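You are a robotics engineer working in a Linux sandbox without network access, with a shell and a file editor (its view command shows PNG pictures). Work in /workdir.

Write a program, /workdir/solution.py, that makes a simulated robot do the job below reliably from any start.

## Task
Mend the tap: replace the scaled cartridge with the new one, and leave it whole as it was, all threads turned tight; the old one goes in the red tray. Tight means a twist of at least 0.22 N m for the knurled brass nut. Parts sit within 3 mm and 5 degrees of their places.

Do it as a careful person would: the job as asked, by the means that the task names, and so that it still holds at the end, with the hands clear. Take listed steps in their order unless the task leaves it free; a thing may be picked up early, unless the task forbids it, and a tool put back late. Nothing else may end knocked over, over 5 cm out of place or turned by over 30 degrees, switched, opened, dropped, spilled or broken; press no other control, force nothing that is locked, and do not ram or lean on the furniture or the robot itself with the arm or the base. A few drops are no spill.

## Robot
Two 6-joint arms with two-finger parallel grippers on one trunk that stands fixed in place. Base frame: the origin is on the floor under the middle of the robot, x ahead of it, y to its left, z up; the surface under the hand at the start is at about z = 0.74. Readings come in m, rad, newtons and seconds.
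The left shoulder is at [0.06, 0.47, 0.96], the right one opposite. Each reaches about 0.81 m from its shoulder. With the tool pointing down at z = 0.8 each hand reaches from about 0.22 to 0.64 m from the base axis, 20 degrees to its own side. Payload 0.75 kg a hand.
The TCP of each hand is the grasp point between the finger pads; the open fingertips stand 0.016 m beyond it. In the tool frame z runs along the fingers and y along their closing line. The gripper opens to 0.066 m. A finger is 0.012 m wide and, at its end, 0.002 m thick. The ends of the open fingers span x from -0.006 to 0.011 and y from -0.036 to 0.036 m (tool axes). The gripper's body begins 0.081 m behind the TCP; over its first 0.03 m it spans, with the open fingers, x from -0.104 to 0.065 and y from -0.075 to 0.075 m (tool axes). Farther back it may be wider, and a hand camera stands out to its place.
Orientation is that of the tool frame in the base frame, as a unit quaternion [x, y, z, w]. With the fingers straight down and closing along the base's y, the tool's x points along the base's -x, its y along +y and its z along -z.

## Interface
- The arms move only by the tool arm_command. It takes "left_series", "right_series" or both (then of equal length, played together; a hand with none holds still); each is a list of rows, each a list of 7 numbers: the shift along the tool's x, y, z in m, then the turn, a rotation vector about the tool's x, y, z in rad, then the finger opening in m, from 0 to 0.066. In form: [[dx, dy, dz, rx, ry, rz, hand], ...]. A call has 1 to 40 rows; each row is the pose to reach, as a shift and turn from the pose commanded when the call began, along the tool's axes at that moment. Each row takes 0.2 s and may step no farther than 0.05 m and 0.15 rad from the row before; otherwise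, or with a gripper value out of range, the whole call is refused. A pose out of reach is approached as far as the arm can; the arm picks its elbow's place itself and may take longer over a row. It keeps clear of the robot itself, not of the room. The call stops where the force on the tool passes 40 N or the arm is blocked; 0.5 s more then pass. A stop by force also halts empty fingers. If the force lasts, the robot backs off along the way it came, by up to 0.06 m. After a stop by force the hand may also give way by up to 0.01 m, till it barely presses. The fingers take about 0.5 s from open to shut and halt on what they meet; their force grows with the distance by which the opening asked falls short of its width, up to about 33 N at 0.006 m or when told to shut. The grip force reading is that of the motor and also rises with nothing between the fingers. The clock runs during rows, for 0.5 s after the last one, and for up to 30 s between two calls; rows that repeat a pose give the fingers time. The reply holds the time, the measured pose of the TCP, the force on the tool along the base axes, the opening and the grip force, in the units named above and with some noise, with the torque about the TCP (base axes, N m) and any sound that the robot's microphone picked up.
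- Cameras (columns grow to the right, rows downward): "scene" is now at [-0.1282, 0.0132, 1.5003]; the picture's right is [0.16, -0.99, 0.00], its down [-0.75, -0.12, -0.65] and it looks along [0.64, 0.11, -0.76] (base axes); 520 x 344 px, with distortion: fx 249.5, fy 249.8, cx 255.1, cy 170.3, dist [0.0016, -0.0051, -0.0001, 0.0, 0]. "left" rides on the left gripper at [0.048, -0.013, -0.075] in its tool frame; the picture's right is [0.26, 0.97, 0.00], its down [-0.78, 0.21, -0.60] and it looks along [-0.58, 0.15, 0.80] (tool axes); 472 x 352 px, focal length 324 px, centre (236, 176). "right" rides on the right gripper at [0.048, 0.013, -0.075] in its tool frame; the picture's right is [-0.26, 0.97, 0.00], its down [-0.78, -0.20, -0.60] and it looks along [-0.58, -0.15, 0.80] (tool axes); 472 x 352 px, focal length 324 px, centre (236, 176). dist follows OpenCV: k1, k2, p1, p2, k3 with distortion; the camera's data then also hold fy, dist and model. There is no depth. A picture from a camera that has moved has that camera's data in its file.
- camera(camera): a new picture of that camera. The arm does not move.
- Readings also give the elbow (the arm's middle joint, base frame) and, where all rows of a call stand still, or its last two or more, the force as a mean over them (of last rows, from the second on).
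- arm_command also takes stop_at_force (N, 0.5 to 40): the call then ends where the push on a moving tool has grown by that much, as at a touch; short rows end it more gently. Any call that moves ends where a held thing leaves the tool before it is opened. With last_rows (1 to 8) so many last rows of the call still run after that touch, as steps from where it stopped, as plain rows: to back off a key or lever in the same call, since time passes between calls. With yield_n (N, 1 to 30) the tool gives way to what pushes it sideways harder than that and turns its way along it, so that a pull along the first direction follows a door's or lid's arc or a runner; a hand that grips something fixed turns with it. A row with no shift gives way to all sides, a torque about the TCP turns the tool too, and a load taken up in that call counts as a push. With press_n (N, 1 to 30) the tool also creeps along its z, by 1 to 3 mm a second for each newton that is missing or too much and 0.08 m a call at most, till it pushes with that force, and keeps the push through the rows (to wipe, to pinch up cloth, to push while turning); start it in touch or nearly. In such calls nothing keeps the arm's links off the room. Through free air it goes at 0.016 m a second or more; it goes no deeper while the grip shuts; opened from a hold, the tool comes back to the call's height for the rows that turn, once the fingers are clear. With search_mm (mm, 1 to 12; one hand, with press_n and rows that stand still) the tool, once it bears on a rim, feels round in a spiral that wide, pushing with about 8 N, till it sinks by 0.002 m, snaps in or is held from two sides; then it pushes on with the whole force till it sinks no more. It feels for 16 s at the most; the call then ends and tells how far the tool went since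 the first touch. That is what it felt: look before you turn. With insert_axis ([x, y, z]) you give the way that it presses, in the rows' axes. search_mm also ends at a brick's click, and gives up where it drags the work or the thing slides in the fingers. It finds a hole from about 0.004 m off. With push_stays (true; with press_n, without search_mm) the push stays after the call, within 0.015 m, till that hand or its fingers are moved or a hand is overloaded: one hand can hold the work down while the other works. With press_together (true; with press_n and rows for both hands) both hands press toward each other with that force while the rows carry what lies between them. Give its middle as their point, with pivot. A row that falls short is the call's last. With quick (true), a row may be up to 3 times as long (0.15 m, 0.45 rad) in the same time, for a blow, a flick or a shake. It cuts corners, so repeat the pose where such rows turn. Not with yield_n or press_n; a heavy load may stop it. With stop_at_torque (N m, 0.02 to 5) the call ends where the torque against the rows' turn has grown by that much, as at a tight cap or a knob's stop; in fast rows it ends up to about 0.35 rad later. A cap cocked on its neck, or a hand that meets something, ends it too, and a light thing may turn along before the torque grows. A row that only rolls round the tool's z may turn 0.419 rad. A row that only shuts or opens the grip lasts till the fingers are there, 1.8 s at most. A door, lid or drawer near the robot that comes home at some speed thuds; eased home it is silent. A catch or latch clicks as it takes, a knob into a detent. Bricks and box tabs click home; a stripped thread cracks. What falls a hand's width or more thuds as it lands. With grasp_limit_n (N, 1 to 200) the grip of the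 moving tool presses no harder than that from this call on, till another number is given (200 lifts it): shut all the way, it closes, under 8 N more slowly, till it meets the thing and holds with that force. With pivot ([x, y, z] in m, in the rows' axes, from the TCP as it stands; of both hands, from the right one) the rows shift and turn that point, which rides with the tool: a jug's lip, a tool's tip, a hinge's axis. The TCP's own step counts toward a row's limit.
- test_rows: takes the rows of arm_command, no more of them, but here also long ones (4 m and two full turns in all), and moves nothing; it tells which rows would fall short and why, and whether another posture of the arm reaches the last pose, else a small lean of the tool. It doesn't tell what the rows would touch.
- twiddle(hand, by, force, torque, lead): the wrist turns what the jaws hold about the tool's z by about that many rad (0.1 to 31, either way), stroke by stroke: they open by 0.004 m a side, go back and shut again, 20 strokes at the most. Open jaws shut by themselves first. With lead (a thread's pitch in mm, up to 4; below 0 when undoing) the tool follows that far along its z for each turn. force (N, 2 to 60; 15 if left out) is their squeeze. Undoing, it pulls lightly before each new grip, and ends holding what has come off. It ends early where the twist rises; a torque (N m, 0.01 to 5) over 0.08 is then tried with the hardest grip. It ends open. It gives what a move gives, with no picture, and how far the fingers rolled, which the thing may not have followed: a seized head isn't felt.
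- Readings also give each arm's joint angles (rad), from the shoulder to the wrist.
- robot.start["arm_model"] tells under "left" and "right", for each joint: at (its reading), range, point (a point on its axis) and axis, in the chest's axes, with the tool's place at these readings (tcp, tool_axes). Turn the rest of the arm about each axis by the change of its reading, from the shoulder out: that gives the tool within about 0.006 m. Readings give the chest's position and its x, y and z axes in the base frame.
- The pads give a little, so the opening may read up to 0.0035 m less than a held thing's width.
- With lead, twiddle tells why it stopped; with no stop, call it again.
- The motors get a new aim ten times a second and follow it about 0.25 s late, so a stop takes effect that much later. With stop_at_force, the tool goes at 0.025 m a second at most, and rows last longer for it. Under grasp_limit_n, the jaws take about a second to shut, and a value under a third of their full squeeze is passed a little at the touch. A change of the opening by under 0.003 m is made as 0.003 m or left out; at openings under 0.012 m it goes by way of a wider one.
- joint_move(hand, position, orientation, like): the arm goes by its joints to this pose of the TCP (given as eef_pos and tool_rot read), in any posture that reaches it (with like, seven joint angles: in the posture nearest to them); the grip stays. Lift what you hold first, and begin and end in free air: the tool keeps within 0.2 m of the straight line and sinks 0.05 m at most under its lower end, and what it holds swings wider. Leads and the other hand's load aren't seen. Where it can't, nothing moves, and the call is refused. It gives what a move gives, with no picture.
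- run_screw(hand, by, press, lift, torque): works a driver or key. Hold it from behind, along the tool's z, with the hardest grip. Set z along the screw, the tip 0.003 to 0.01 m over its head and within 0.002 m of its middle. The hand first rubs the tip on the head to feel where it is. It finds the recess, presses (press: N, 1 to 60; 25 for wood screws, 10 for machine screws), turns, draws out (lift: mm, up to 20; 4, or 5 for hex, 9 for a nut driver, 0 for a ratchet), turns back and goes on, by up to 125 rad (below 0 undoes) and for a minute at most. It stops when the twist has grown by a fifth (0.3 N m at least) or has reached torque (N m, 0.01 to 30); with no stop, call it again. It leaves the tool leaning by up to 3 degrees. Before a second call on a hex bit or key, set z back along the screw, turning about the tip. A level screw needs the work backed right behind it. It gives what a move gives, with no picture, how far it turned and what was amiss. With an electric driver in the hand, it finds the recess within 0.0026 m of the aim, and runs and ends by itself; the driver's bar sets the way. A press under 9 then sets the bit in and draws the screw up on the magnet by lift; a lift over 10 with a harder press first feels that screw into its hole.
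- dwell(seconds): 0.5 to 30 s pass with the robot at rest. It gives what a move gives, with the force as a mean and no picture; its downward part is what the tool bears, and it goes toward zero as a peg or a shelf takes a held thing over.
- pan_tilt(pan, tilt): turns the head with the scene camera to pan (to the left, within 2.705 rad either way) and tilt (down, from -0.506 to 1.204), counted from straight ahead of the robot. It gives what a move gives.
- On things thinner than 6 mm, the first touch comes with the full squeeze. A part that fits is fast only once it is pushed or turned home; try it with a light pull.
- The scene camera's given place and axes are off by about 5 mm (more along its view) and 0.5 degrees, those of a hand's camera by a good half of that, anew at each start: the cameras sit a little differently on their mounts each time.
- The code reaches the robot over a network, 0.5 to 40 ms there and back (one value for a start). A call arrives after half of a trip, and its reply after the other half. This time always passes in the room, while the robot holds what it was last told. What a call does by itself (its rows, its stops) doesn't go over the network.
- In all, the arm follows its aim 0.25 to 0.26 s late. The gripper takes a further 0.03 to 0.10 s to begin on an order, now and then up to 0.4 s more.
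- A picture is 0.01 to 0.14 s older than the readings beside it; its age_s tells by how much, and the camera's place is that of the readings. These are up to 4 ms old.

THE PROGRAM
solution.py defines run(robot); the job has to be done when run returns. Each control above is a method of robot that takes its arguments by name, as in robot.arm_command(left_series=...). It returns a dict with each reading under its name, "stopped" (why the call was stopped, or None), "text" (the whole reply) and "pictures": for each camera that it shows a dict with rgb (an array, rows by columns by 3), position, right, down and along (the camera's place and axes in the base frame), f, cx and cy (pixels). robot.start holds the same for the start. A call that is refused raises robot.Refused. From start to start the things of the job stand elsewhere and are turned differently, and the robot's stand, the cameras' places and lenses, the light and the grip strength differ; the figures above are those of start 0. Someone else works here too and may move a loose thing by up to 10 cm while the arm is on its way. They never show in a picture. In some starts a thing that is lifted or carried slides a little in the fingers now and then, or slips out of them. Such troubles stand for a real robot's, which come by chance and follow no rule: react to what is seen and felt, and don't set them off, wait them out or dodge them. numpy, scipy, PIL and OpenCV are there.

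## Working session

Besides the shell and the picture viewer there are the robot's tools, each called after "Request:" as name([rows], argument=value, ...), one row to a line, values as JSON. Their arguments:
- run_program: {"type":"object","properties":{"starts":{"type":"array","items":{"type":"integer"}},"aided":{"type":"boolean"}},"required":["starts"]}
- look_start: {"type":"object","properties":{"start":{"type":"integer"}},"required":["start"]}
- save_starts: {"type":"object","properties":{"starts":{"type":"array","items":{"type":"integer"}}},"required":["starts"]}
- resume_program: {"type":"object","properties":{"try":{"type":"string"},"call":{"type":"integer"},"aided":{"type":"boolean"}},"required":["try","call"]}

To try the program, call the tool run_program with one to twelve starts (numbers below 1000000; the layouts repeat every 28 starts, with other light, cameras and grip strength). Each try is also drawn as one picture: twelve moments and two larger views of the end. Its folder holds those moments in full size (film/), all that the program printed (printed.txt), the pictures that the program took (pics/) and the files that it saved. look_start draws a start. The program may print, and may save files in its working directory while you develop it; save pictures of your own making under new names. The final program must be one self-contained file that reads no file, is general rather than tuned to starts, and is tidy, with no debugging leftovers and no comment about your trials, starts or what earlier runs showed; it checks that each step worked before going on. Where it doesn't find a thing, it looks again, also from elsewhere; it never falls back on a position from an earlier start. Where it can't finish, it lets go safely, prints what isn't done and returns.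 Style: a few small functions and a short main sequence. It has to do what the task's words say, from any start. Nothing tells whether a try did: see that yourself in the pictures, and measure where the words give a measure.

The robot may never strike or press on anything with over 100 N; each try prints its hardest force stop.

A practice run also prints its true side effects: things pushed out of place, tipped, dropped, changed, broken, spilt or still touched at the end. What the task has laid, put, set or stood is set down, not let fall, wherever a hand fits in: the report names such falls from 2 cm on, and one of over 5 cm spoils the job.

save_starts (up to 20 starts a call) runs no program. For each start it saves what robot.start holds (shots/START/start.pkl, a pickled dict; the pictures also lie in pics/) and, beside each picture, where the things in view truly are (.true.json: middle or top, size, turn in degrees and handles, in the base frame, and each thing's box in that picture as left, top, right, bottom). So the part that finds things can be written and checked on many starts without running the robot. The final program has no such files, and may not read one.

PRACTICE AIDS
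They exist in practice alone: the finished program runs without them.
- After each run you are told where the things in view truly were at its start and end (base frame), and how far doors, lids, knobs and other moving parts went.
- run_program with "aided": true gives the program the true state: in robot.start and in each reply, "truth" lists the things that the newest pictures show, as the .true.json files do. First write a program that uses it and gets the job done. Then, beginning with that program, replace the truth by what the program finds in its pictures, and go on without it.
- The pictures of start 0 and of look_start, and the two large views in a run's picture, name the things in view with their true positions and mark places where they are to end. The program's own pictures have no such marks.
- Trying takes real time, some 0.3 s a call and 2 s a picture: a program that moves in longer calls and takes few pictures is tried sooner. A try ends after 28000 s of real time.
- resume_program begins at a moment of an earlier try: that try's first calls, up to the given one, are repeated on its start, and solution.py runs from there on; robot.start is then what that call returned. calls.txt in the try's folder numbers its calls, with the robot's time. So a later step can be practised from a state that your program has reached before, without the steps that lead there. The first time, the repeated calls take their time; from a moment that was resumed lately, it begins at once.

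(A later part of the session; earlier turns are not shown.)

```bash
cd /workdir && ls && wc -l src/*.py && cat src/a_geom.py src/b_arm.py
```

```text
V.pkl
arm1.py
dev1.py
dev2.py
dev3.py
dev4.py
dev5.py
dev6.py
dev7.py
devlib.py
devlog.py
ed.py
exp1.py
exp2.py
exp3.py
exp4.py
fit1.pkl
fit2.pkl
kin.py
lib0.py
lifts.py
mk.py
mont.py
old_b_arm.py
p1.py
p2.py
pics
runs
shots
show.py
solution.py
src
src_c4
src_old
start0
stops.py
t1.py
t10.py
t11.py
t12.py
t13.py
t14.py
t2.py
t20.py
t21.py
t22.py
t3.py
t4.py
t5.py
t6.py
t7.py
t8.py
t9.py
tab.py
tab2.py
v
  105 src/a_geom.py
  227 src/b_arm.py
   98 src/c_view.py
  204 src/d_parts.py
  142 src/e_calib.py
  252 src/f_bench.py
  392 src/g_skills.py
 1420 total
import copy
import functools

import cv2
import numpy as np
from scipy.ndimage import distance_transform_edt, map_coordinates
from scipy.optimize import least_squares
from scipy.spatial.transform import Rotation

# ---------------------------------------------------------------- geometry

DOWN = np.diag([-1.0, 1.0, -1.0])
UP = np.array([0.0, 0.0, 1.0])


class Failed(Exception):
    """A step did not work and cannot be put right."""


class Lost(Exception):
    """A part is not where it was thought to be, on the table or in the fingers."""


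def rot(v):
    return cv2.Rodrigues(np.asarray(v, float))[0]


def rotvec(R):
    return Rotation.from_matrix(R).as_rotvec()


def turn(angle):
    return rot(angle * UP)


def pitch(angle):
    return rot([0, angle, 0])


def pose(p=(0, 0, 0), R=np.eye(3)):
    T = np.eye(4)
    T[:3, :3], T[:3, 3] = R, p
    return T


def inv(T):
    return pose(-T[:3, :3].T @ T[:3, 3], T[:3, :3].T)


def apply(T, points):
    return np.asarray(points) @ T[:3, :3].T + T[:3, 3]


def shifted(T, d):
    return pose(T[:3, 3] + d, T[:3, :3])


def backed(T, distance):
    """A hand pose drawn back along its fingers."""
    return shifted(T, -distance * T[:3, 2])


def raised(T, z):
    return shifted(T, max(0, z - T[2, 3]) * UP)


def on_tap(T):
    return norm(T[:2, 3]) < 0.015


def tipped(T):
    """0 for a part that stands, 1 if it lies on its side and 2 if it is upside down."""
    return int(T[2, 2] < 0.7) + int(T[2, 2] < -0.7)


def upright(T):
    return pose(T[:3, 3], turn(bearing(T[:3, 0])))


def gap(A, B):
    """The shift and the turn that lead from pose A to pose B."""
    return np.r_[B[:3, 3] - A[:3, 3], rotvec(B[:3, :3] @ A[:3, :3].T)]


def wrap(angle):
    return (angle + np.pi) % (2 * np.pi) - np.pi


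def bearing(v):
    return np.arctan2(v[1], v[0])


def norm(v):
    return np.linalg.norm(v, axis=-1)


def hand_rot(yaw, lean=0.0):
    """Fingers down, closing line level; the camera looks towards yaw and the tips lean that way."""
    return turn(yaw) @ pitch(-lean) @ DOWN


def hand_yaw(T):
    return bearing(T[:3, 1]) - np.pi / 2


# ---------------------------------------------------------------- arms

JOINTS = [0, 1, 3, 4, 5, 6]
OPEN = 0.066
UPPER, CRANK, FORE, WRIST = 0.30588, 0.1974, 0.3, 0.19975    # link lengths; the upper arm's bend
REACH = 0.600                                                # shoulder to wrist, with the elbow still bent
SAFE, HOVER = 0.195, 0.16                                    # heights of the TCP: to cross the table, just over the tap


def opening(width):
    return min(OPEN, width + 0.019)


class Arm:
    """One arm. Poses are true TCP poses in the tap's frame, once calibrate() has fitted the model."""

    def __init__(self, robot, side):
        self.robot, self.side = robot, side
        model = robot.start['arm_model'][side]
        self.sense = np.array([1, 1, 1, 1, 1, 1] if side == 'right' else [-1, 1, 1, -1, 1, -1])
        self.root = np.array(robot.start['chest position']) + model['point'][1]
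        self.offsets, self.base = np.zeros(6), np.eye(4)
        self.grip, self.way = OPEN, np.ones(6)
        self.part = self.hold = self.held_width = None
        self.calibrated = self.astray = False
        self.read(robot.start)
        self.aim = self.q
        self.mount = self.given_mount = inv(self.forward(self.q)) @ camera_pose(robot.start['pictures'][side])

    def forward(self, q):
        """TCP pose in the base frame."""
        R = turn(q[0]) @ pitch(q[1] + q[2])
        wrist = self.root + UPPER * turn(q[0]) @ pitch(q[1] + CRANK) @ UP + FORE * R @ UP
        R = R @ turn(q[3]) @ pitch(q[4]) @ turn(q[5])
        return pose(wrist + WRIST * R @ UP, R)

    def inverse(self, T):
        """Joints for a TCP pose in the base frame; beyond reach the arm points at it."""
        wrist = T[:3, 3] - WRIST * T[:3, 2] - self.root
        bend = np.arccos(np.clip((wrist @ wrist - UPPER ** 2 - FORE ** 2) / (2 * UPPER * FORE), -0.9, 0.985))
        upper = np.arctan2(norm(wrist[:2]), wrist[2]) - np.arctan2(FORE * np.sin(bend), UPPER + FORE * np.cos(bend))
        M = (turn(bearing(wrist)) @ pitch(upper + bend)).T @ T[:3, :3]
        return np.array([bearing(wrist), upper - CRANK, bend + CRANK,
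                         bearing(M[:, 2]), np.arccos(M[2, 2]), np.arctan2(M[2, 1], -M[2, 0])])

    def jacobian(self, q):
        T = self.forward(q)
        return np.transpose([gap(T, self.forward(q + 1e-5 * e)) / 1e-5 for e in np.eye(6)])

    def fuse(self, q, T, weight=(8, 8, 8, 1, 1, 1)):
        """The joint readings, refined by a pose reading."""
        weight = np.array(weight)
        J = self.jacobian(q) * weight[:, None]
        return q + np.linalg.solve(J.T @ J + 0.5 * np.eye(6), J.T @ (weight * gap(self.forward(q), T)))

    def true_pose(self, q):
        return self.base @ self.forward(q + self.offsets)

    def joints_for(self, goal):
        return self.inverse(inv(self.base) @ goal) - self.offsets

    @property
    def pose(self):
        return self.true_pose(self.q)

    @property
    def shoulder(self):
        return apply(self.base, self.root)

    def distance(self, position):
        return norm((position - self.shoulder)[..., :2])

    def roll_of(self, T):
        """How far the hand is turned from the plane of the arm."""
        return wrap(hand_yaw(T) - bearing(T[:3, 3] - self.shoulder))

    def stretch(self, T):
        return norm(T[:3, 3] - WRIST * T[:3, 2] - self.shoulder)

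    def reaches(self, T):
        """Whether the arm can take the pose with its joints well within their ranges and its wrist bent."""
        if not 0.2 < self.stretch(T) < REACH:
            return False
        roll, (swing, bend, spin) = self.roll_of(T), self.joints_for(T)[3:]
        return abs(swing) < 1.9 and 0.35 < bend < 2.1 and max(abs(roll), abs(spin)) < 2.9 and abs(spin + roll) < 2

    def leant(self, T, pivot=None):
        """The pose, leant back about the TCP or a given point until it is near enough."""
        pivot = T[:3, 3] if pivot is None else pivot
        across = np.cross(pivot - self.shoulder, UP)
        for lean in np.arange(0, 1, 0.02):
            option = pose(pivot, rot(lean * across / norm(across))) @ shifted(T, -pivot)
            if self.stretch(option) < REACH:
                return option
        return T

    def read(self, reply):
        self.reply = reply
        value = lambda name: np.array(reply[f'{self.side}_{name}'])
        reading = pose(value('eef_pos'), Rotation.from_quat(value('tool_rot')).as_matrix())
        self.q = self.fuse(value('joint angles')[JOINTS] * self.sense, reading)
        self.width = float(value('grip_width'))
        self.force = self.base[:3, :3] @ value('contact_force')
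        self.torque = self.base[:3, :3] @ value('ft_torque')

    def heard(self, sound):
        return any(sound in line for line in self.reply['text'].splitlines() if 'heard' in line)

    def command(self, rows, **options):
        """One call to the robot. False if it was stopped; the robot then aims at where the hand is."""
        self.read(self.robot.arm_command(**{self.side + '_series': rows}, **options))
        if self.reply['stopped']:
            self.aim, self.astray = self.q, True
        if self.part and self.width < self.held_width - 0.004:
            raise Lost
        return not self.reply['stopped']

    def lag(self, q, way):
        """By how much the aim must lead each joint, against its friction and the arm's weight."""
        out = norm((self.forward(q)[:3, 3] - self.root)[:2]) - 0.55
        ahead = [0.0025, -0.005 - 0.025 * out, -0.004, 0.0025, 0.0045, 0.0033]
        back = [-0.0025, -0.050 - 0.084 * out, -0.014, -0.0025, -0.0035, -0.0033]
        return np.where(way > 0, ahead, back)

    def send(self, aims, **options):
        """Play joint aims, one per row."""
        steps = [inv(self.forward(self.aim)) @ self.forward(aim) for aim in aims]
        self.aim = aims[-1]
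        return self.command([[*T[:3, 3].tolist(), *rotvec(T[:3, :3]).tolist(), self.grip] for T in steps], **options)

    def play(self, aims, rest=1, **options):
        """Play joint aims, with rows put in where a step would be too long."""
        rows = [self.aim]
        for aim in aims:
            step = gap(self.forward(rows[-1]), self.forward(aim))
            n = int(max(norm(step[:3]) / 0.043, norm(step[3:]) / 0.135)) + 1
            rows += list(np.linspace(rows[-1], aim, n + 1)[1:])
        rows = rows[1:] + rows[-1:] * rest
        return all(self.send(rows[k:k + 40], **options) for k in range(0, len(rows), 40))

    def follow(self, path, **options):
        """Go through true poses, one per row, with the joints' friction made up for."""
        q, aims = self.q, []
        for goal in path:
            step = self.joints_for(goal) - q
            self.way = np.where(np.abs(step) > 0.0007, np.sign(step), self.way)
            q = q + step
            aims.append(q + self.lag(q, self.way))
        return self.play(aims, **options)

    def line(self, start, goal, step):
        """Poses on the straight way, with the wrist rolling within its range."""
        spin = wrap(bearing(goal[:3, 3] - self.shoulder) - bearing(start[:3, 3] - self.shoulder))
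        spin += self.roll_of(goal) - self.roll_of(start)
        tilt = rotvec(goal[:3, :3] @ (turn(spin) @ start[:3, :3]).T)
        way = goal[:3, 3] - start[:3, 3]
        n = int(max(norm(way) / step, np.hypot(spin, norm(tilt)) / 0.125)) + 1
        return [pose(start[:3, 3] + way * t, rot(tilt * t) @ turn(spin * t) @ start[:3, :3])
                for t in np.arange(1, n + 1) / n]

    def go(self, *goals, step=0.025, **options):
        path = [self.pose]
        for goal in goals:
            path += self.line(path[-1], goal, step)
        return self.follow(path[1:], **options)

    def travel(self, goal):
        """Go up to the safe height, across, and down to the goal."""
        up, over = (self.leant(raised(T, SAFE)) for T in (self.pose, goal))
        if self.astray:
            self.go(up)
            self.sync()
        self.go(up, up, over, over, goal)

    def hover(self, T):
        self.travel(self.leant(raised(T, SAFE)))

    def circle(self, T, radius):
        """Go round a pose and end at it; this frees a part that binds or is caught on a rim."""
        self.follow([shifted(T, turn(k * np.pi / 5) @ [radius, 0, 0]) for k in range(11)] + [T])

    def roll(self, angle, step, **options):
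        """Turn the hand about its own axis, clockwise as seen from above."""
        angles = np.linspace(0, angle, int(abs(angle) / step) + 2).tolist()
        for k in range(1, len(angles), 39):
            rows = [[0, 0, 0, 0, 0, a - angles[k - 1], self.grip] for a in angles[k:k + 39]]
            self.aim = self.aim + np.r_[np.zeros(5), rows[-1][5]]
            if not self.command(rows + rows[-1:], **options):
                return False
        return True

    def set_grip(self, width):
        if width != self.grip:
            self.grip = width
            self.send([self.aim] * 3)

    def let_go(self):
        """Stop pushing, and open the fingers."""
        self.part = None
        self.go(self.pose)
        self.set_grip(self.grip or opening(self.width))
        if self.astray:
            self.sync()

    def jump(self, aim):
        """A free move by the joints; it also tells us exactly what the aim is."""
        self.aim, self.astray, T = aim, False, self.forward(aim)
        self.read(self.robot.joint_move(hand=self.side, position=T[:3, 3].tolist(),
                                        orientation=Rotation.from_matrix(T[:3, :3]).as_quat().tolist(),
                                        like=np.insert(aim * self.sense, 2, 0).tolist()))

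    def sync(self):
        """Aim at where the hand is, after the robot has moved the aim by itself."""
        self.jump(self.q + (self.lag(self.q, 1) + self.lag(self.q, -1)) / 2)

    @property
    def rest(self):
        """A pose clear of the work and of the scene camera's view."""
        return self.base @ pose([0.26, 0.93 * self.root[1], 1.07], DOWN)

    def look(self):
        view = View(self.robot.camera(camera=self.side)['pictures'][self.side])
        view.q = self.fuse(self.q, view.pose @ inv(self.given_mount), (30, 30, 30, 10, 10, 10))
        view.pose = self.true_pose(view.q) @ self.mount
        return view
```

```bash
cd /workdir && cat src/c_view.py src/d_parts.py
```

```text
# ---------------------------------------------------------------- pictures

def camera_pose(picture):
    axes = np.c_[picture['right'], picture['down'], picture['along']]
    return pose(picture['position'], Rotation.from_matrix(axes).as_matrix())


class View:
    """A picture with its camera's pose."""

    def __init__(self, picture):
        self.rgb = np.asarray(picture['rgb'], np.float32)
        self.pose = camera_pose(picture)
        self.focal = np.array([picture['f'], picture.get('fy', picture['f'])])
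        self.centre = np.array([picture['cx'], picture['cy']]) - 0.5
        self.dist = picture.get('dist', (0, 0))

    def project(self, points, camera=None):
        p = apply(inv(self.pose if camera is None else camera), points)
        xy = np.clip(p[..., :2] / np.maximum(p[..., 2:], 1e-3), -2, 2)
        r2 = (xy * xy).sum(-1, keepdims=True)
        return xy * (1 + self.dist[0] * r2 + self.dist[1] * r2 ** 2) * self.focal + self.centre

    def shows(self, points):
        pixels = self.project(points)
        return ((pixels > 4) & (pixels < np.array(self.rgb.shape[1::-1]) - 5)).all(-1)

    def colours(self, pixels):
        """Colours at an array of pixels; black outside the picture."""
        flat = [pixels[..., 1], pixels[..., 0]]
        return np.stack([map_coordinates(self.rgb[..., k], flat, order=1) for k in range(3)], -1)


def level_grid(centre, half, cell, z):
    steps = np.arange(-round(half / cell), round(half / cell) + 1) * cell
    x, y = np.meshgrid(centre[0] + steps, centre[1] + steps, indexing='ij')
    return np.stack([x, y, np.full_like(x, z)], -1)


def hues(rgb):
    """Logarithms of red over blue and red over green, and the brightness."""
    log = np.log(rgb + 4)
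    return log[..., 0] - log[..., 2], log[..., 0] - log[..., 1], rgb.mean(-1)


def is_mat(rgb):
    warm, red, bright = hues(rgb)
    return (warm < 0.12) & (warm > -0.7) & (red > -0.4) & (red < 0.08) & (bright > 25)


def is_wood(rgb):
    warm, red, bright = hues(rgb)
    return (warm > 0.35) & (red > 0.08) & (red < 0.55) & (bright > 40)


def is_red(rgb):
    warm, red, bright = hues(rgb)
    return (red > 0.6) & (warm > 0.6) & (bright > 20)


def is_blue(rgb):
    warm, red, bright = hues(rgb)
    return (warm < -0.7) & (warm - red < -0.33) & (bright > 15)


def is_brass(rgb):
    warm, red, bright = hues(rgb)
    return (warm - red > 0.3) & (red < 0.5) & (bright > 20)


def is_pale(rgb):
    warm, red, bright = hues(rgb)
    return (warm > -0.15) & (warm - red < 0.4) & (red < 0.3)


def normals(view, points, outward, along):
    """Pixels of contour points and the contour's outward normals in the picture."""
    pixels = view.project(points)
    tangent = view.project(points + 1e-4 * along) - pixels
    normal = np.c_[tangent[:, 1], -tangent[:, 0]] / (norm(tangent)[:, None] + 1e-12)
    side = ((view.project(points + 1e-4 * outward) - pixels) * normal).sum(1)
    return pixels, normal * np.where(side < 0, -1, 1)[:, None]


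def profiles(view, pixels, normal, span):
    """Colours across a contour, every half pixel from inside to outside."""
    steps = np.arange(-2 * span, 2 * span + 1) / 2
    return steps, view.colours(pixels[:, None] + normal[:, None] * steps[:, None])


def peak_offsets(steps, strength):
    """Place of each row's highest peak, finer than the steps."""
    best = strength.argmax(1)
    near = np.abs(np.arange(len(steps)) - best[:, None]) <= 3
    weight = np.clip(strength - 0.4 * strength.max(1, keepdims=True), 0, None) * near + 1e-9 * near
    return weight @ steps / weight.sum(1)


# ---------------------------------------------------------------- the parts and their pose in a picture

SIGHT = np.geomspace(0.0007, 0.08, 16)                     # steps along a line of sight
STANDING = np.array([0.007, 0.007, 0.004, 0.004, 0.004, 0.08])   # how far a standing part may be from its guess
TILTED = np.array([0.005, 0.005, 0.004, 0.12, 0.12, 0.08])
IN_HAND = np.array([0.006, 0.001, 0.006, 0.01, 0.15, 0.05])      # and one in the fingers, along the tool's axes


class Part:
    """A turned part. Its frame is at its foot and lines up with the tap's frame when it is seated.

    Sizes are in mm: the heights of its seat and of the grip, its width in the fingers, its rims as
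    (radius, height) from the foot up, straight edges by their ends, and spots as a point, a radius
    and 1 for red or -1 for blue. A ring on its top has a telling colour.
    """

    def __init__(self, name, seat, grip, width, push, rims, colour, rods=(), spots=(), stem=(), travel=0):
        self.name, self.push, self.colour, self.keyed = name, push, colour[0], bool(spots)
        self.seat, self.grip, self.width = pose(seat / 1000 * UP), grip / 1000, width / 1000
        self.travel = travel / 1000
        self.profile = np.array([*rims, *stem]) / 1000
        self.radius, self.height = self.profile.max(0)
        self.wall = self.profile[self.profile[:, 0] > self.radius - 0.0005, 1].max()
        self.middle = rims[-1][1] / 2000 * UP
        self.spots = [(np.array(point) / 1000, size / 1000, sign) for point, size, sign in spots]
        self.top = np.array([turn(a) @ [colour[1], 0, colour[2]] for a in np.arange(12) * np.pi / 6]) / 1000
        edges = [(turn(a) @ [r, 0, z], turn(a)[:, 1]) for r, z in rims for a in np.arange(40) * np.pi / 20]
        self.round = len(edges)
        for p, q in np.array(rods):
            shares = np.linspace(0.15, 0.85, 4 + int(norm(q - p) / 5))
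            edges += [(p + share * (q - p), (q - p) / norm(q - p)) for share in shares]
        self.points, self.along = np.moveaxis(np.array(edges), 1, 0) / [[[1000]], [[1]]]
        self.pose, self.known = self.seat, True

    def span(self, T):
        """Its width in the fingers when it is taken from pose T: a fallen part is held by its body."""
        return 2 * self.radius if tipped(T) else self.width

    def gripped(self):
        """Its pose once the fingers have shut on it."""
        return self.pose if tipped(self.pose) else upright(self.pose @ pose(self.grip * UP)) @ pose(-self.grip * UP)

    def resting(self, place, R):
        """Its pose with orientation R, with its middle over a place and its lowest point at that height."""
        return pose(place - np.r_[(R @ self.middle)[:2], (self.points @ R[2]).min()], R)

    def fits_at(self, T):
        """Whether it can be at pose T without being sunk into the table or the tap."""
        middle = apply(T, self.middle)
        return middle[2] > self.middle[2] + self.seat[2, 3] - 0.008 if norm(middle[:2]) < 0.035 else middle[2] > 0.004

    def sees(self, eye, points):
        """Which of its points the part does not itself hide from an eye in its frame."""
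        ray = points[:, None] + (eye - points)[:, None] / norm(eye - points)[:, None, None] * SIGHT[:, None]
        radius = np.interp(ray[..., 2], self.profile[:, 1], self.profile[:, 0], left=0, right=0)
        return (norm(ray[..., :2]) > radius - 0.0001).all(1)

    def edges(self, view, T, rims_only=False):
        """The points of its edges that are in view at pose T, and the edges' directions there."""
        eye = apply(inv(T), view.pose[:3, 3])
        count = self.round if rims_only or tipped(T) else None
        points, along = self.points[:count], self.along[:count]
        if tipped(T):
            flanks = bearing(eye) + np.arccos(min(1, self.radius / norm(eye[:2]))) * np.array([-1, 1])
            outline = [turn(a) @ [self.radius, 0, z * self.wall] for a in flanks for z in np.linspace(0.1, 0.9, 12)]
            points, along = np.r_[points, outline], np.r_[along, [UP] * len(outline)]
        seen = self.sees(eye, points) & view.shows(apply(T, points))
        return points[seen], along[seen]


def cartridge(name, colour, rims):
    top = [turn(k * np.pi / 2) @ [4.2, 4.2, 67.5] for k in range(5)]
    rods = [*zip(top, top[1:]), *[(p, p * [1, 1, 0.72]) for p in top[:4]]]
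    rims = [(17.3, 0), *rims, (17.4, 39), (12.3, 39.5), (12.4, 46.5)]
    return Part(name, 60, 61, 7.8, 20, rims, (colour, 15, 39), rods, [((-18.8, 0, 18), 3, 1)], [(4.2, 48), (4.2, 68)])


def make_parts():
    handle = [((-26, y, 21.5), (-89, y, 22.5)) for y in (-10, 10)] + [((-90.5, -9, 22.5), (-90.5, 9, 22.5))]
    dots = [((-12, 4, 23.5), 2.4, 1), ((-12, -4, 23.5), 2.4, -1)]
    return (Part('lever', 113, 13, 46.8, 24, [(23.9, 0), (23.9, 21), (21.9, 23.4)], (is_pale, 17, 23), handle, dots),
            Part('shroud', 70, 24, 51, 24, [(26, 0), (26, 35), (24.1, 39), (14.1, 41)], (is_pale, 19, 40)),
            Part('nut', 72.5, 18, 45.6, 10, [(22.8, 0), (22.9, 29.9), (22, 31), (12.9, 31.1)], (is_brass, 17.5, 31), travel=4.5),
            cartridge('old cartridge', is_pale, []),
            cartridge('new cartridge', is_blue, [(17.4, 8.7)]))


@functools.lru_cache(maxsize=8)
def edge_field(view, blur):
    """Per pixel, how clear an edge is and twice the angle of its normal, as a complex number."""
    log = cv2.GaussianBlur(np.log(view.rgb + 20), (0, 0), 0.8)
    slope = cv2.Sobel(log, -1, 1, 0, scale=1 / 8) + 1j * cv2.Sobel(log, -1, 0, 1, scale=1 / 8)
    field = (slope * slope).sum(-1)
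    field /= np.abs(field) + 0.03 ** 2
    return cv2.GaussianBlur(field.real, (0, 0), blur) + 1j * cv2.GaussianBlur(field.imag, (0, 0), blur)


def edge_scores(view, blur, edges, poses):
    """For each pose, the mean strength of the picture's edges along those of the model."""
    points, along = (e @ poses[:, :3, :3].transpose(0, 2, 1) for e in edges)
    points += poses[:, None, :3, 3]
    pixels = view.project(points)
    way = (view.project(points + 1e-4 * along) - pixels) @ [1, 1j] + 1e-12
    inside = view.shows(points)
    column, row = np.moveaxis(np.round(pixels).astype(int), -1, 0) * inside
    strength = -(edge_field(view, blur)[row, column] * np.conj(way) / way).real
    return (strength * inside).sum(1) / max(len(edges[0]), 50)


def nudged(guess, frame, steps):
    """Copies of a pose, each shifted and turned by one row of steps along the axes of a frame."""
    moves = np.tile(np.eye(4), (len(steps), 1, 1))
    moves[:, :3, :3], moves[:, :3, 3] = Rotation.from_rotvec(steps[:, 3:]).as_matrix(), steps[:, :3]
    return frame @ moves @ inv(frame) @ guess


def tints(view, points, sign):
    """How red (sign 1) or blue (-1) the picture is at some points."""
    log = np.log(view.colours(view.project(points)) + 20)
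    return log[..., 1 - sign] - log[..., 1]


def part_marks(view, part, T, span):
    """Points of the part, with the pixels and normals of the edges and spots that the picture shows near them."""
    points, along = part.edges(view, T)
    pixels, normal = normals(view, apply(T, points), UP, along @ T[:3, :3].T)
    steps, rgb = profiles(view, pixels, normal, span + 1)
    strength = norm(rgb[:, 3:] - rgb[:, :-3]) / (rgb.mean((1, 2))[:, None] + 20)
    steps = (steps[3:] + steps[:-3]) / 2
    found = pixels + normal * peak_offsets(steps, strength * (1 - 0.4 * (steps / span) ** 2))[:, None]
    seen = strength.max(1) > 0.1
    rows = list(zip(points[seen], found[seen], normal[seen]))
    for point, size, sign in () if tipped(T) else part.spots:
        patch = apply(T, point) + level_grid((0, 0), 1.6 * size, size / 8, 0) @ view.pose[:3, :3].T
        tint = tints(view, patch, sign)
        weight = np.clip(tint - (tint.max() + np.percentile(tint, 30)) / 2, 0, None) + 1e-9
        if tint.max() > 0.3 and part.sees(apply(inv(T), view.pose[:3, 3]), point[None])[0]:
            middle = (view.project(patch) * weight[..., None]).sum((0, 1)) / weight.sum()
            rows += [(point, middle, n) for n in 2 * np.eye(2)]
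    return [np.array([row[k] for row in rows]).reshape(-1, n) for k, n in enumerate((3, 2, 2))]


def fit_part(view, part, guess, spread, frame=None):
    """The part's pose near a guess, within a spread along the axes of a frame, and how clearly it is seen."""
    def misfit(x):
        T = nudged(guess, frame, x[None])[0]
        return np.r_[x / spread, ((view.project(apply(T, points)) - pixels) * normal).sum(1)]

    frame = pose(apply(guess, part.middle)) if frame is None else frame
    random, steps = np.random.default_rng(0), np.zeros((1, 6))
    for blur, share, keep in ((3, 1, 24), (1.6, 0.25, 8), (0.8, 0.08, 1)):
        steps = np.repeat(steps, 1200 // len(steps), 0) + share * random.uniform(-1, 1, (1200, 6)) * spread
        steps = steps[np.argsort(-edge_scores(view, blur, part.edges(view, guess), nudged(guess, frame, steps)))[:keep]]
    for span in (3, 2, 2):
        points, pixels, normal = part_marks(view, part, nudged(guess, frame, steps)[0], span)
        steps[0] = least_squares(misfit, steps[0], x_scale=spread, loss='soft_l1', f_scale=0.4, max_nfev=6).x
    poses = nudged(guess, frame, steps)
    return poses[0], edge_scores(view, 0.5, part.edges(view, poses[0]), poses)[0] * part.fits_at(poses[0])


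def spun(view, part, T):
    """The pose turned about its axis so that the part's spots match, and whether they do."""
    poses = nudged(T, T, np.outer(np.radians(np.arange(0, 360, 3)), [0, 0, 0, 0, 0, 1]))
    match = np.ones(len(poses))
    for point, _, sign in part.spots:
        points = poses[:, :3, :3] @ point + T[:3, 3]
        seen = part.sees(apply(inv(T), view.pose[:3, 3]), apply(inv(T), points))
        match = np.minimum(match, tints(view, points, sign) * seen)
    match = sum(np.roll(match, k) for k in range(-2, 3)) / 5
    return poses[match.argmax()], match.max() > 0.25 or tipped(T)


def ways_to_rest(part, places):
    """Orientations in which the part can have come to rest, each with the places of its foot."""
    ways = [np.eye(3)] + [pitch(np.pi)] * (part.name in ('nut', 'shroud'))
    ways += [turn(a) @ pitch(np.pi / 2) for a in np.arange(36) * np.pi / 18 if part.name != 'lever']
    rests = [(R, places + part.resting(np.zeros(3), R)[:3, 3]) for R in ways]
    column = np.vstack([level_grid((0, 0), 0.004, 0.004, z).reshape(-1, 3) for z in np.arange(0, 0.03, 0.003)])
    leans = [np.eye(3)] + [rot(turn(k * np.pi / 4) @ [lean, 0, 0]) for lean in (0.2, 0.4) for k in range(8)]
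    return rests + [(R, part.seat[:3, 3] + column + part.middle - R @ part.middle) for R in leans]


def scan(view, part, places):
    """The best pose of the part at one of these places or on the tap, its score, and whether its turn is known."""
    guesses, best = [], (None, 0, False)
    for R, feet in ways_to_rest(part, places):
        ring = R @ part.middle + part.top * [1, 1, 0] if tipped(R) else part.top @ R.T
        feet = feet[view.shows(feet + R @ part.middle)]
        feet = feet[part.colour(view.colours(view.project(feet[:, None] + ring))).mean(1) > 0.4]
        if len(feet):
            edges = part.edges(view, pose(view.pose[:3, 3] + 0.25 * view.pose[:3, 2], R), rims_only=True)
            scores = edge_scores(view, 1.5, edges, nudged(pose(R=R), np.eye(4), np.c_[feet, 0 * feet]))
            for _ in range(2):
                guesses.append((scores.max(), pose(feet[scores.argmax()], R)))
                scores[norm(feet - feet[scores.argmax()]) < 0.02] = -1
    guesses.sort(key=lambda guess: -guess[0])
    for kind in range(3):
        for T in [T for _, T in guesses if tipped(T) == kind][:4]:
            T, sure = spun(view, part, fit_part(view, part, spun(view, part, T)[0], TILTED if on_tap(T) else STANDING)[0])
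            T, score = fit_part(view, part, T, STANDING / 2)
            best = max(best, (T, score - 0.04 * bool(kind), sure), key=lambda found: found[1])
    return best
```

```bash
cd /workdir && cat src/e_calib.py src/f_bench.py
```

```text
# ---------------------------------------------------------------- finding the tap, calibrating on it

TABLE = 0.74
BOARD = np.array([0.05, 0.075, 0.009])                     # half depth, half width, height
FINGERS = np.array([[[0.0168, -0.0051], [0.0095, 0.0149], [-0.0011, 0.0154], [-0.0027, -0.0046]],
                    [[0.0159, -0.0060], [0.0096, 0.0140], [-0.0005, 0.0140], [-0.0047, -0.0060]]])   # x, z


def find_board(view):
    """Rough pose of the tap in the base frame: a wooden rectangle of its size with mat all round."""
    cell = 0.004
    grid = level_grid((0.42, 0), 0.5, cell, TABLE + 0.005)
    rgb = view.colours(view.project(grid))
    wood, mat = is_wood(rgb).astype(np.float32), is_mat(rgb).astype(np.float32)
    best = (0, None)
    for yaw in np.radians(np.arange(-80, 81, 2.5)):
        x, y, _ = np.moveaxis(np.abs(level_grid((0, 0), 0.12, cell, 0) @ turn(yaw)), -1, 0)
        wings = (x < BOARD[0]) & (y < BOARD[1]) & (y > 0.025)
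        around = (x < BOARD[0] + 0.015) & (y < BOARD[1] + 0.015) & (y > 0.025) & ~wings
        score = (cv2.filter2D(wood, -1, (wings / wings.sum()).astype(np.float32))
                 * cv2.filter2D(mat - 0.5 * wood, -1, (around / around.sum()).astype(np.float32)))
        if score.max() > best[0]:
            best = (score.max(), pose([*grid.reshape(-1, 3)[score.argmax(), :2], TABLE], turn(yaw)))
    return best[1] if best[0] > 0.3 else None


def board_outline(camera):
    """Points on the board's silhouette, with their outward and along directions."""
    rows = []
    for outward in np.array([[1, 0, 0], [0, 1, 0], [-1, 0, 0], [0, -1, 0.0]]):
        along = np.cross(UP, outward)
        middle = outward * BOARD
        if (camera[:3, 3] - middle) @ outward < 0:
            middle[2] = BOARD[2]
        rows += [(middle + t * along * BOARD, outward, along) for t in np.linspace(-0.9, 0.9, 24)]
    return np.moveaxis(np.array(rows), 1, 0)


def board_edges(view, span):
    """Model points, and the pixels and normals where wood truly meets mat near them."""
    points, outward, along = board_outline(view.pose)
    pixels, normal = normals(view, points, outward, along)
    steps, rgb = profiles(view, pixels, normal, span + 3)
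    warmth = rgb[..., 0] - rgb[..., 2]
    border = is_wood(rgb[:, :-12]) & is_mat(rgb[:, 12:])
    strength = (warmth[:, 4:-8] - warmth[:, 8:-4]) * border
    seen = strength.max(1) > 15
    found = pixels + normal * peak_offsets(steps[6:-6], strength)[:, None]
    return points[seen], found[seen], normal[seen]


def finger_edges(arm, views, span):
    """Points on the outline of the open fingertips (tool frame), and where the pictures show them."""
    rows = []
    for y in (-OPEN / 2, OPEN / 2):
        corners = np.insert(FINGERS[int(y * arm.mount[1, 3] < 0)], 1, y, axis=1)
        for p, q, outward in zip(corners, corners[1:], ([1, 0, 0], [0, 0, 1], [-1, 0, 0])):
            rows += [(p + t * (q - p), outward, (q - p) / norm(q - p)) for t in np.linspace(0.15, 0.85, 6)]
    points, outward, along = np.moveaxis(np.array(rows, float), 1, 0)
    view = copy.copy(views[0])
    view.rgb, view.pose = np.mean([v.rgb for v in views], 0), arm.mount
    pixels, normal = normals(view, points, outward, along)
    steps, rgb = profiles(view, pixels, normal, span + 1)
    bright = np.log(rgb.mean(-1) + 10)
    strength = bright[:, 4:] - bright[:, :-4]
    seen = strength.max(1) > 0.25
    return points[seen], (pixels + normal * peak_offsets(steps[2:-2], strength)[:, None])[seen], normal[seen]


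def lever_marks(view, lever):
    T, score = fit_part(view, lever, lever.seat, STANDING / 2)
    points, pixels, normal = part_marks(view, lever, T, 2)
    return apply(lever.seat, points), pixels, normal * 0.7 * (score > 0.4)


def fit_model(arm, views, spans, lever=None):
    """Fit joint offsets, camera mount and tap pose so that all views agree with the tap's known shape."""
    base = arm.base

    def take(x):
        arm.offsets = x[:6]
        arm.mount = arm.given_mount @ pose(x[6:9], rot(x[9:12]))
        arm.base = pose(x[12:15], turn(x[15])) @ base
        for view in views:
            view.pose = arm.true_pose(view.q) @ arm.mount

    def misfit(x):
        take(x)
        errors = [((view.project(points) - pixels) * normal).sum(1)
                  for view, (points, pixels, normal) in zip(views, marks)]
        fingers = ((views[0].project(tips[0], arm.mount) - tips[1]) * tips[2]).sum(1)
        return np.concatenate([0.5 * x / spread, fingers] + errors)

    spread = np.repeat([0.02, 0.01, 0.04, 0.003, 0.005, 0.02, 0.1], [1, 2, 3, 3, 3, 3, 1])
    mount = inv(arm.given_mount) @ arm.mount
    x = np.r_[arm.offsets, mount[:3, 3], rotvec(mount[:3, :3]), np.zeros(4)]
    take(x)
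    on_lever = [lever_marks(view, lever) for view in views if lever]
    for span in spans:
        tips = finger_edges(arm, views, min(span, 20))
        marks = [board_edges(view, span) for view in views]
        if lever:
            marks = [[np.r_[a, b] for a, b in zip(*both)] for both in zip(marks, on_lever)]
        x = least_squares(misfit, x, x_scale=spread, loss='soft_l1', f_scale=max(0.4, span / 10), max_nfev=15).x
        errors = np.abs(misfit(x)[len(x) + len(tips[0]):])
    return (errors < 1).sum() / len(views), np.median(errors) if len(errors) else np.inf


def view_pose(arm, target, yaw, distance, tip=0.0):
    """A hand pose that has the target between its fingers in the picture, leant back till it is in reach."""
    R, camera = hand_rot(yaw, tip), arm.mount[:3, 3]
    return arm.leant(pose(target + R @ camera * (distance / norm(camera) - 1), R), target)


def calibrate(arm, lever):
    """Look at the tap from several sides and fit the arm's model to the pictures."""
    def look_from(height, side, distance, tip):
        T = view_pose(arm, height * UP, bearing(-arm.shoulder) + side + 0.3 * attempt, distance, tip)
        if arm.reaches(T) and T[2, 3] > 0.165:
            arm.go(T, rest=2) if views else arm.travel(T)
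            views.append(arm.look())

    views = []
    arm.set_grip(OPEN)
    for attempt in range(3):
        for far in ((0, 0.33, -0.15), (-1.3, 0.3, -0.2), (-0.3, 0.25, -0.35), (1.3, 0.29, -0.25)):
            look_from(0.04, *far)
            if views:
                fit_model(arm, views, (30, 15, 8) if len(views) < 3 else (15, 6))
        for side in (2.2, 0.7, -0.7, -2.2) if on_tap(lever.pose) else ():
            look_from(0.13, side, 0.145, 0)
        if len(views) > 2:
            fit_model(arm, views, (8, 4, 2))
            edges, error = fit_model(arm, views, (3, 2), lever if on_tap(lever.pose) else None)
            arm.robot.note('calib', arm.side, views, edges, error, arm.offsets, inv(arm.given_mount) @ arm.mount, arm.base)  # DEV
            print('calib', arm.side, len(views), edges, error, np.degrees(arm.offsets).round(2), (inv(arm.given_mount) @ arm.mount)[:3, 3].round(4), inv(arm.base)[:3, 3].round(4))  # DEV
            arm.calibrated = edges > 25 and error < 0.4
            if arm.calibrated:
                return
    raise Failed(f'the {arm.side} hand camera cannot be matched to the tap')


# ---------------------------------------------------------------- the table: what stands where, and where there is room

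CELL, HALF = 0.004, 0.48
GRID = level_grid((0, 0), HALF, CELL, 0)
BODY = [(0, 0, 0.027, 0.08)]                                                      # posts: x, y, radius, height
SPOUT = [(x, 0, 0.015, 0.063) for x in np.linspace(-0.03, -0.089, 6)]
PLINTH = [(0, y, 0.062, BOARD[2]) for y in (-0.025, 0.025)]
TRAY_RADIUS, TRAY_FLOOR, TRAY_RIM = 0.078, 0.004, 0.025


def closed(mask, size):
    """A mask with the gaps filled that are narrower than size."""
    return distance_transform_edt(distance_transform_edt(~mask) * CELL <= size / 2) * CELL > size / 2


def cells(layer, points):
    """The values of a layer over GRID at some points."""
    index = np.clip(np.round((points[..., :2] + HALF) / CELL).astype(int), 0, len(GRID) - 1)
    return layer[index[..., 0], index[..., 1]]


def blobs(mask):
    """The cells of each patch in a mask over GRID, the largest first."""
    count, labels = cv2.connectedComponents(mask.astype(np.uint8))
    return sorted((GRID[labels == k] for k in range(1, count)), key=len, reverse=True)


def part_posts(part, T):
    """Upright cylinders that cover the part at pose T."""
    if tipped(T):
        return np.array([[*apply(T, part.middle)[:2], 0.045, 0.055]])
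    if part.name == 'lever':
        posts = [(0, 0, 0.024, 0.025)] + [(x, 0, 0.012, 0.025) for x in np.linspace(-0.03, -0.082, 4)]
    else:
        posts = [(0, 0, part.radius + 0.002, min(part.height, 0.048)), (0, 0, 0.006, part.height)]
    return np.array([(*apply(T, [x, y, 0])[:2], r, T[2, 3] + z) for x, y, r, z in posts])


def hand_points(width):
    """Points on the fingers and on the underside of the gripper, in the tool's frame."""
    sections = ((0.016, 0.011, 0.003), (0, 0.015, 0.011), (-0.025, 0.024, 0.026), (-0.05, 0.03, 0.04))
    fingers = [(x, side * (opening(width) / 2 + y), z) for z, front, thick in sections
               for x in (-0.006, front) for y in (0, thick) for side in (-1, 1)]
    body = [(x, y, -0.081) for x in np.linspace(-0.104, 0.065, 8) for y in np.linspace(-0.075, 0.075, 7)]
    return np.array(fingers + body)


def beside(points, posts):
    """How far each point lies to the side of the nearest post."""
    return (norm(points[:, None, :2] - posts[:, :2]) - posts[:, 2]).min(1)


def clearance(points, posts):
    sideways = norm(points[:, None, :2] - posts[:, :2]) - posts[:, 2]
    return np.maximum(sideways, points[:, None, 2] - posts[:, 3]).min()


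class Bench:
    """The arms, the parts and the table, in the tap's frame: its origin is on the table under the tap's axis."""

    def __init__(self, robot):
        self.robot, self.parts = robot, make_parts()
        self.arms = [Arm(robot, side) for side in ('left', 'right')]
        self.frame = np.eye(4)
        self.parts[-1].pose, self.parts[-1].known = pose([-0.1, 0, 0]), False

    def picture(self, pan=0.0, tilt=0.95):
        if norm(np.array(self.robot.dwell(seconds=0.5)['head pan, tilt']) - (pan, tilt)) > 0.03:
            self.robot.pan_tilt(pan=pan, tilt=tilt)
            self.robot.dwell(seconds=1)
        view = View(self.robot.camera(camera='scene')['pictures']['scene'])
        view.pose = self.frame @ view.pose
        return view

    def set_up(self):
        """Find the tap, take the nearer arm for it, and map the table."""
        for arm in self.arms:
            arm.jump(arm.joints_for(arm.rest))
        for pan in (0, 0.3, -0.3):
            view = self.picture(pan)
            tap = find_board(view)
            if tap is not None:
                break
        else:
            raise Failed('the tap is not to be seen')
        for arm in self.arms:
            arm.base = inv(tap)
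        self.main, self.helper = sorted(self.arms, key=lambda arm: norm(arm.shoulder[:2]))
        self.arm = self.main
        calibrate(self.main, self.parts[0])
        self.helper.base = self.main.base
        self.frame = pose(R=self.arm.base[:3, :3]) @ pose(-tap[:3, 3])
        view.pose = self.frame @ view.pose
        self.map_table(view)

    def map_table(self, view):
        """Take the mat's colour, its extent and the leaflet from a picture with no arm in the way."""
        rgb = view.colours(view.project(GRID))
        beside = is_mat(rgb) & (np.abs(GRID[..., 0]) < 0.07) & (np.abs(np.abs(GRID[..., 1]) - 0.1) < 0.015)
        self.mat = np.median(hues(rgb[beside]), 1)
        warm, _, bright = hues(rgb)
        paper = closed((bright > 1.45 * self.mat[2]) & (warm < 0.35) & (GRID[..., 0] > 0.03), 0.04)
        depth = distance_transform_edt(~closed(~paper, 0.07))[::5, ::5] * CELL
        inside = (depth > 0) & (depth < 0.13)
        self.leaflet = np.c_[GRID[::5, ::5][inside, :2], np.full(inside.sum(), 0.015), 2 * depth[inside] + 0.01]
        self.table = closed(self.bare(rgb), 0.14)
        self.survey(view)

    def take_arm(self, arm):
        """Let one arm work, with the other out of its way."""
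        if arm is not self.arm:
            self.arm.travel(self.arm.rest)
            self.arm = arm
        if not arm.calibrated:
            calibrate(arm, self.parts[0])
        return arm

    def bare(self, rgb):
        warm, red, bright = hues(cv2.GaussianBlur(rgb, (0, 0), 0.7))
        return closed((np.abs(warm - self.mat[0]) < 0.16) & (np.abs(red - self.mat[1]) < 0.09)
                      & (bright > 0.45 * self.mat[2]) & (bright < 1.6 * self.mat[2]), 0.01)

    def survey(self, view=None):
        """Bring the free room, the tray and the place of a loose new cartridge up to date."""
        view, new = view or self.picture(), self.parts[-1]
        self.room = distance_transform_edt(self.bare(view.colours(view.project(GRID))) & self.table) * CELL
        rgb = view.colours(view.project(GRID + 0.02 * UP))
        red = blobs(is_red(rgb) & self.table)
        self.tray = None
        if red and len(red[0]) * CELL ** 2 > 0.005:
            self.tray = np.r_[cv2.minAreaRect(red[0][:, :2].astype(np.float32))[0], TRAY_FLOOR]
        blue = blobs(is_blue(rgb) & self.table & (np.abs(GRID[..., 1]) < 0.37))
        if blue and not (new.known and on_tap(new.pose)) and self.arm.part is not new:
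            if not new.known or norm(blue[0].mean(0) - new.pose[:3, 3]) > 0.025:
                new.pose, new.known = pose(blue[0].mean(0)), False
        self.robot.note('survey', self.room < 0.001, self.tray, new.pose)  # DEV

    def find_tray(self):
        for pan in (0, 0.3, -0.3):
            self.survey(self.picture(pan))
            if self.tray is not None:
                return
        raise Failed('the red tray is not to be seen')

    def arm_for(self, position):
        """The main arm, unless the place is far from it and nearer to the other one."""
        main, helper = (arm.distance(position) for arm in (self.main, self.helper))
        return self.helper if main > max(0.61, helper) and norm(position[:2]) > 0.03 else self.main

    def in_tray(self, points):
        return self.tray is not None and norm(points[..., :2] - self.tray[:2]) < 0.045

    def others(self, but):
        return np.vstack([BODY, self.leaflet, *[part_posts(part, part.pose) for part in self.parts if part is not but]])

    def posts(self, but):
        """Upright cylinders that cover all that a hand could run into on its way to a part."""
        tray = [] if self.tray is None or self.in_tray(but.pose[:3, 3]) else [(*self.tray[:2], TRAY_RADIUS, TRAY_RIM)]
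        return np.vstack([SPOUT + PLINTH + tray, self.others(but)])

    def places(self, part, middle):
        """Points on the mat, the board or the tray's floor where a part could be, around a given one."""
        places = GRID[self.table & (norm(GRID[..., :2] - middle[:2]) < 0.16)]
        places[:, 2] = BOARD[2] * (np.abs(places) < BOARD).all(1) + TRAY_FLOOR * self.in_tray(places)
        return places[beside(places, self.others(part)) > 0.01]


def facing(arm, part, place, grasp, side=0.0, quarters=0):
    """The held part's pose at a place, tipped by some quarter turns, with the hand pointing away from its shoulder."""
    lean = np.arctan2(-grasp[2, 0], -grasp[2, 2]) + quarters * np.pi / 2
    return part.resting(place, hand_rot(bearing(place - arm.shoulder) + side, lean) @ grasp[:3, :3].T)


def grasps(part, start, most_lean):
    """Hand poses in the part's frame that hold it, each with a cost. Those that can raise a fallen part cost least."""
    if tipped(start):
        for lean in (0.9, -0.65, 0, 0.4):
            for yaw in bearing(start[:3, 2]) + np.arange(0, 6.2, np.pi if tipped(start) == 1 else np.pi / 8):
                R = hand_rot(yaw, lean)
                grasp = inv(start) @ pose(apply(start, part.middle) - 0.008 * R[:, 2], R)
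                yield grasp, 2.0 * (np.arccos(-grasp[2, 2]) > tipped(start) * np.pi / 2 - 0.6) + 0.2 * abs(lean)
        return
    yaws = {'lever': [0, 0.5, -0.5, np.pi, 2.64, -2.64]}.get(part.name, np.arange(16) * np.pi / 8)
    for lean in np.arange(0, most_lean, 0.05):
        for yaw in yaws[::4] if 'cartridge' in part.name else yaws:
            R = hand_rot(yaw, lean)
            yield pose((part.grip + 0.005 * np.sin(lean)) * UP - 0.006 * R[:, 2], R), 2 * lean + 0.1 * (yaw != 0)


def effort(arm, T):
    """How awkward a hand pose is; infinite if it, or the way up from it, is out of reach."""
    if not arm.reaches(T) or not arm.reaches(raised(T, HOVER)):
        return np.inf
    return 0.02 * arm.roll_of(T) ** 2


def most_lean(part, start, goal):
    """Parts go on and off the tap with the hand nearly upright; elsewhere it may lean to reach them."""
    if on_tap(start):
        return 0.31 if goal is None else 0.11
    if goal is not None and on_tap(goal):
        return 0.16
    return 0.91 if 'cartridge' in part.name else 0.41


def plan_grasp(bench, part, start, goal=None, keyed=True, limit=np.inf):
    """The best arm and grasp to take the part from start to goal, and its pose there. None if there are none."""
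    posts, hand, best = bench.posts(part), hand_points(part.span(start)), (limit, None)
    at_tap = on_tap(start) or goal is not None and on_tap(goal)
    for arm in [bench.main] if at_tap else [bench.main, bench.helper]:
        for grasp, cost in grasps(part, start, most_lean(part, start, goal)):
            cost += 1.1 * (arm is bench.helper)
            if cost < best[0] and (cost := cost + effort(arm, start @ grasp)) < best[0]:
                room = clearance(apply(start @ grasp, hand), posts)
                cost += 60 * max(0, 0.012 - room) if room > 0.001 else np.inf
                ends = [goal] if keyed or goal is None else [goal, facing(arm, part, goal[:3, 3], grasp)]
                for k, end in enumerate(ends):
                    total = cost + 0.15 * k + (0 if end is None else effort(arm, end @ grasp))
                    best = min(best, (total, (arm, grasp, end)), key=lambda option: option[0])
    return best[1]


def free_spots(bench, arm, margin):
    """Poses on the bare mat for the held part, as nearly upright as the grasp allows, the handiest first."""
    part, grasp, posts = arm.part, inv(arm.hold), bench.posts(arm.part)
    lean = np.arctan2(-grasp[2, 0], -grasp[2, 2])
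    quarters = next(k for k in (0, 1, -1, 2, -2) if -0.75 < lean + k * np.pi / 2 < 1.02)
    places, hand = GRID[::3, ::3].reshape(-1, 3), hand_points(arm.width)
    room, out = np.minimum(cells(bench.room, places), beside(places, posts)), arm.distance(places)
    shared = np.maximum(*[other.distance(places) for other in bench.arms]) < 0.63
    cost = norm(places) - 4 * np.minimum(room, 0.065) + 2 * np.maximum(0, np.abs(out - 0.44) - 0.08) + 0.05 * shared
    for k in np.argsort(cost):
        for side in (0, 0.6, -0.6, 1.3, -1.3, 2.1, -2.1) if room[k] > part.radius + 0.008 and 0.27 < out[k] < 0.75 else ():
            spot = facing(arm, part, places[k], grasp, side, quarters)
            if effort(arm, spot @ grasp) < np.inf:
                points, own = apply(spot @ grasp, hand), part_posts(part, spot)
                if ((cells(bench.room, own) - own[:, 2]).min() > 0.6 * margin
                        and cells(bench.room, points[points[:, 2] < 0.06]).min(initial=1) > 0.2 * margin
                        and min(clearance(points, posts), beside(own, posts).min() - part.radius) > margin):
                    yield spot


def plan_spot(bench, arm, wishes):
    """The handiest free spot that meets one of the wishes, taken in their order, or else any."""
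    for wish in (*wishes, lambda spot: True):
        for margin in (0.025, 0.012):
            for spot in free_spots(bench, arm, margin):
                if plan_grasp(bench, arm.part, spot, limit=1) if tipped(spot) else wish(spot):
                    return spot
    raise Failed(f'there is no room on the table for the {arm.part.name}')
```

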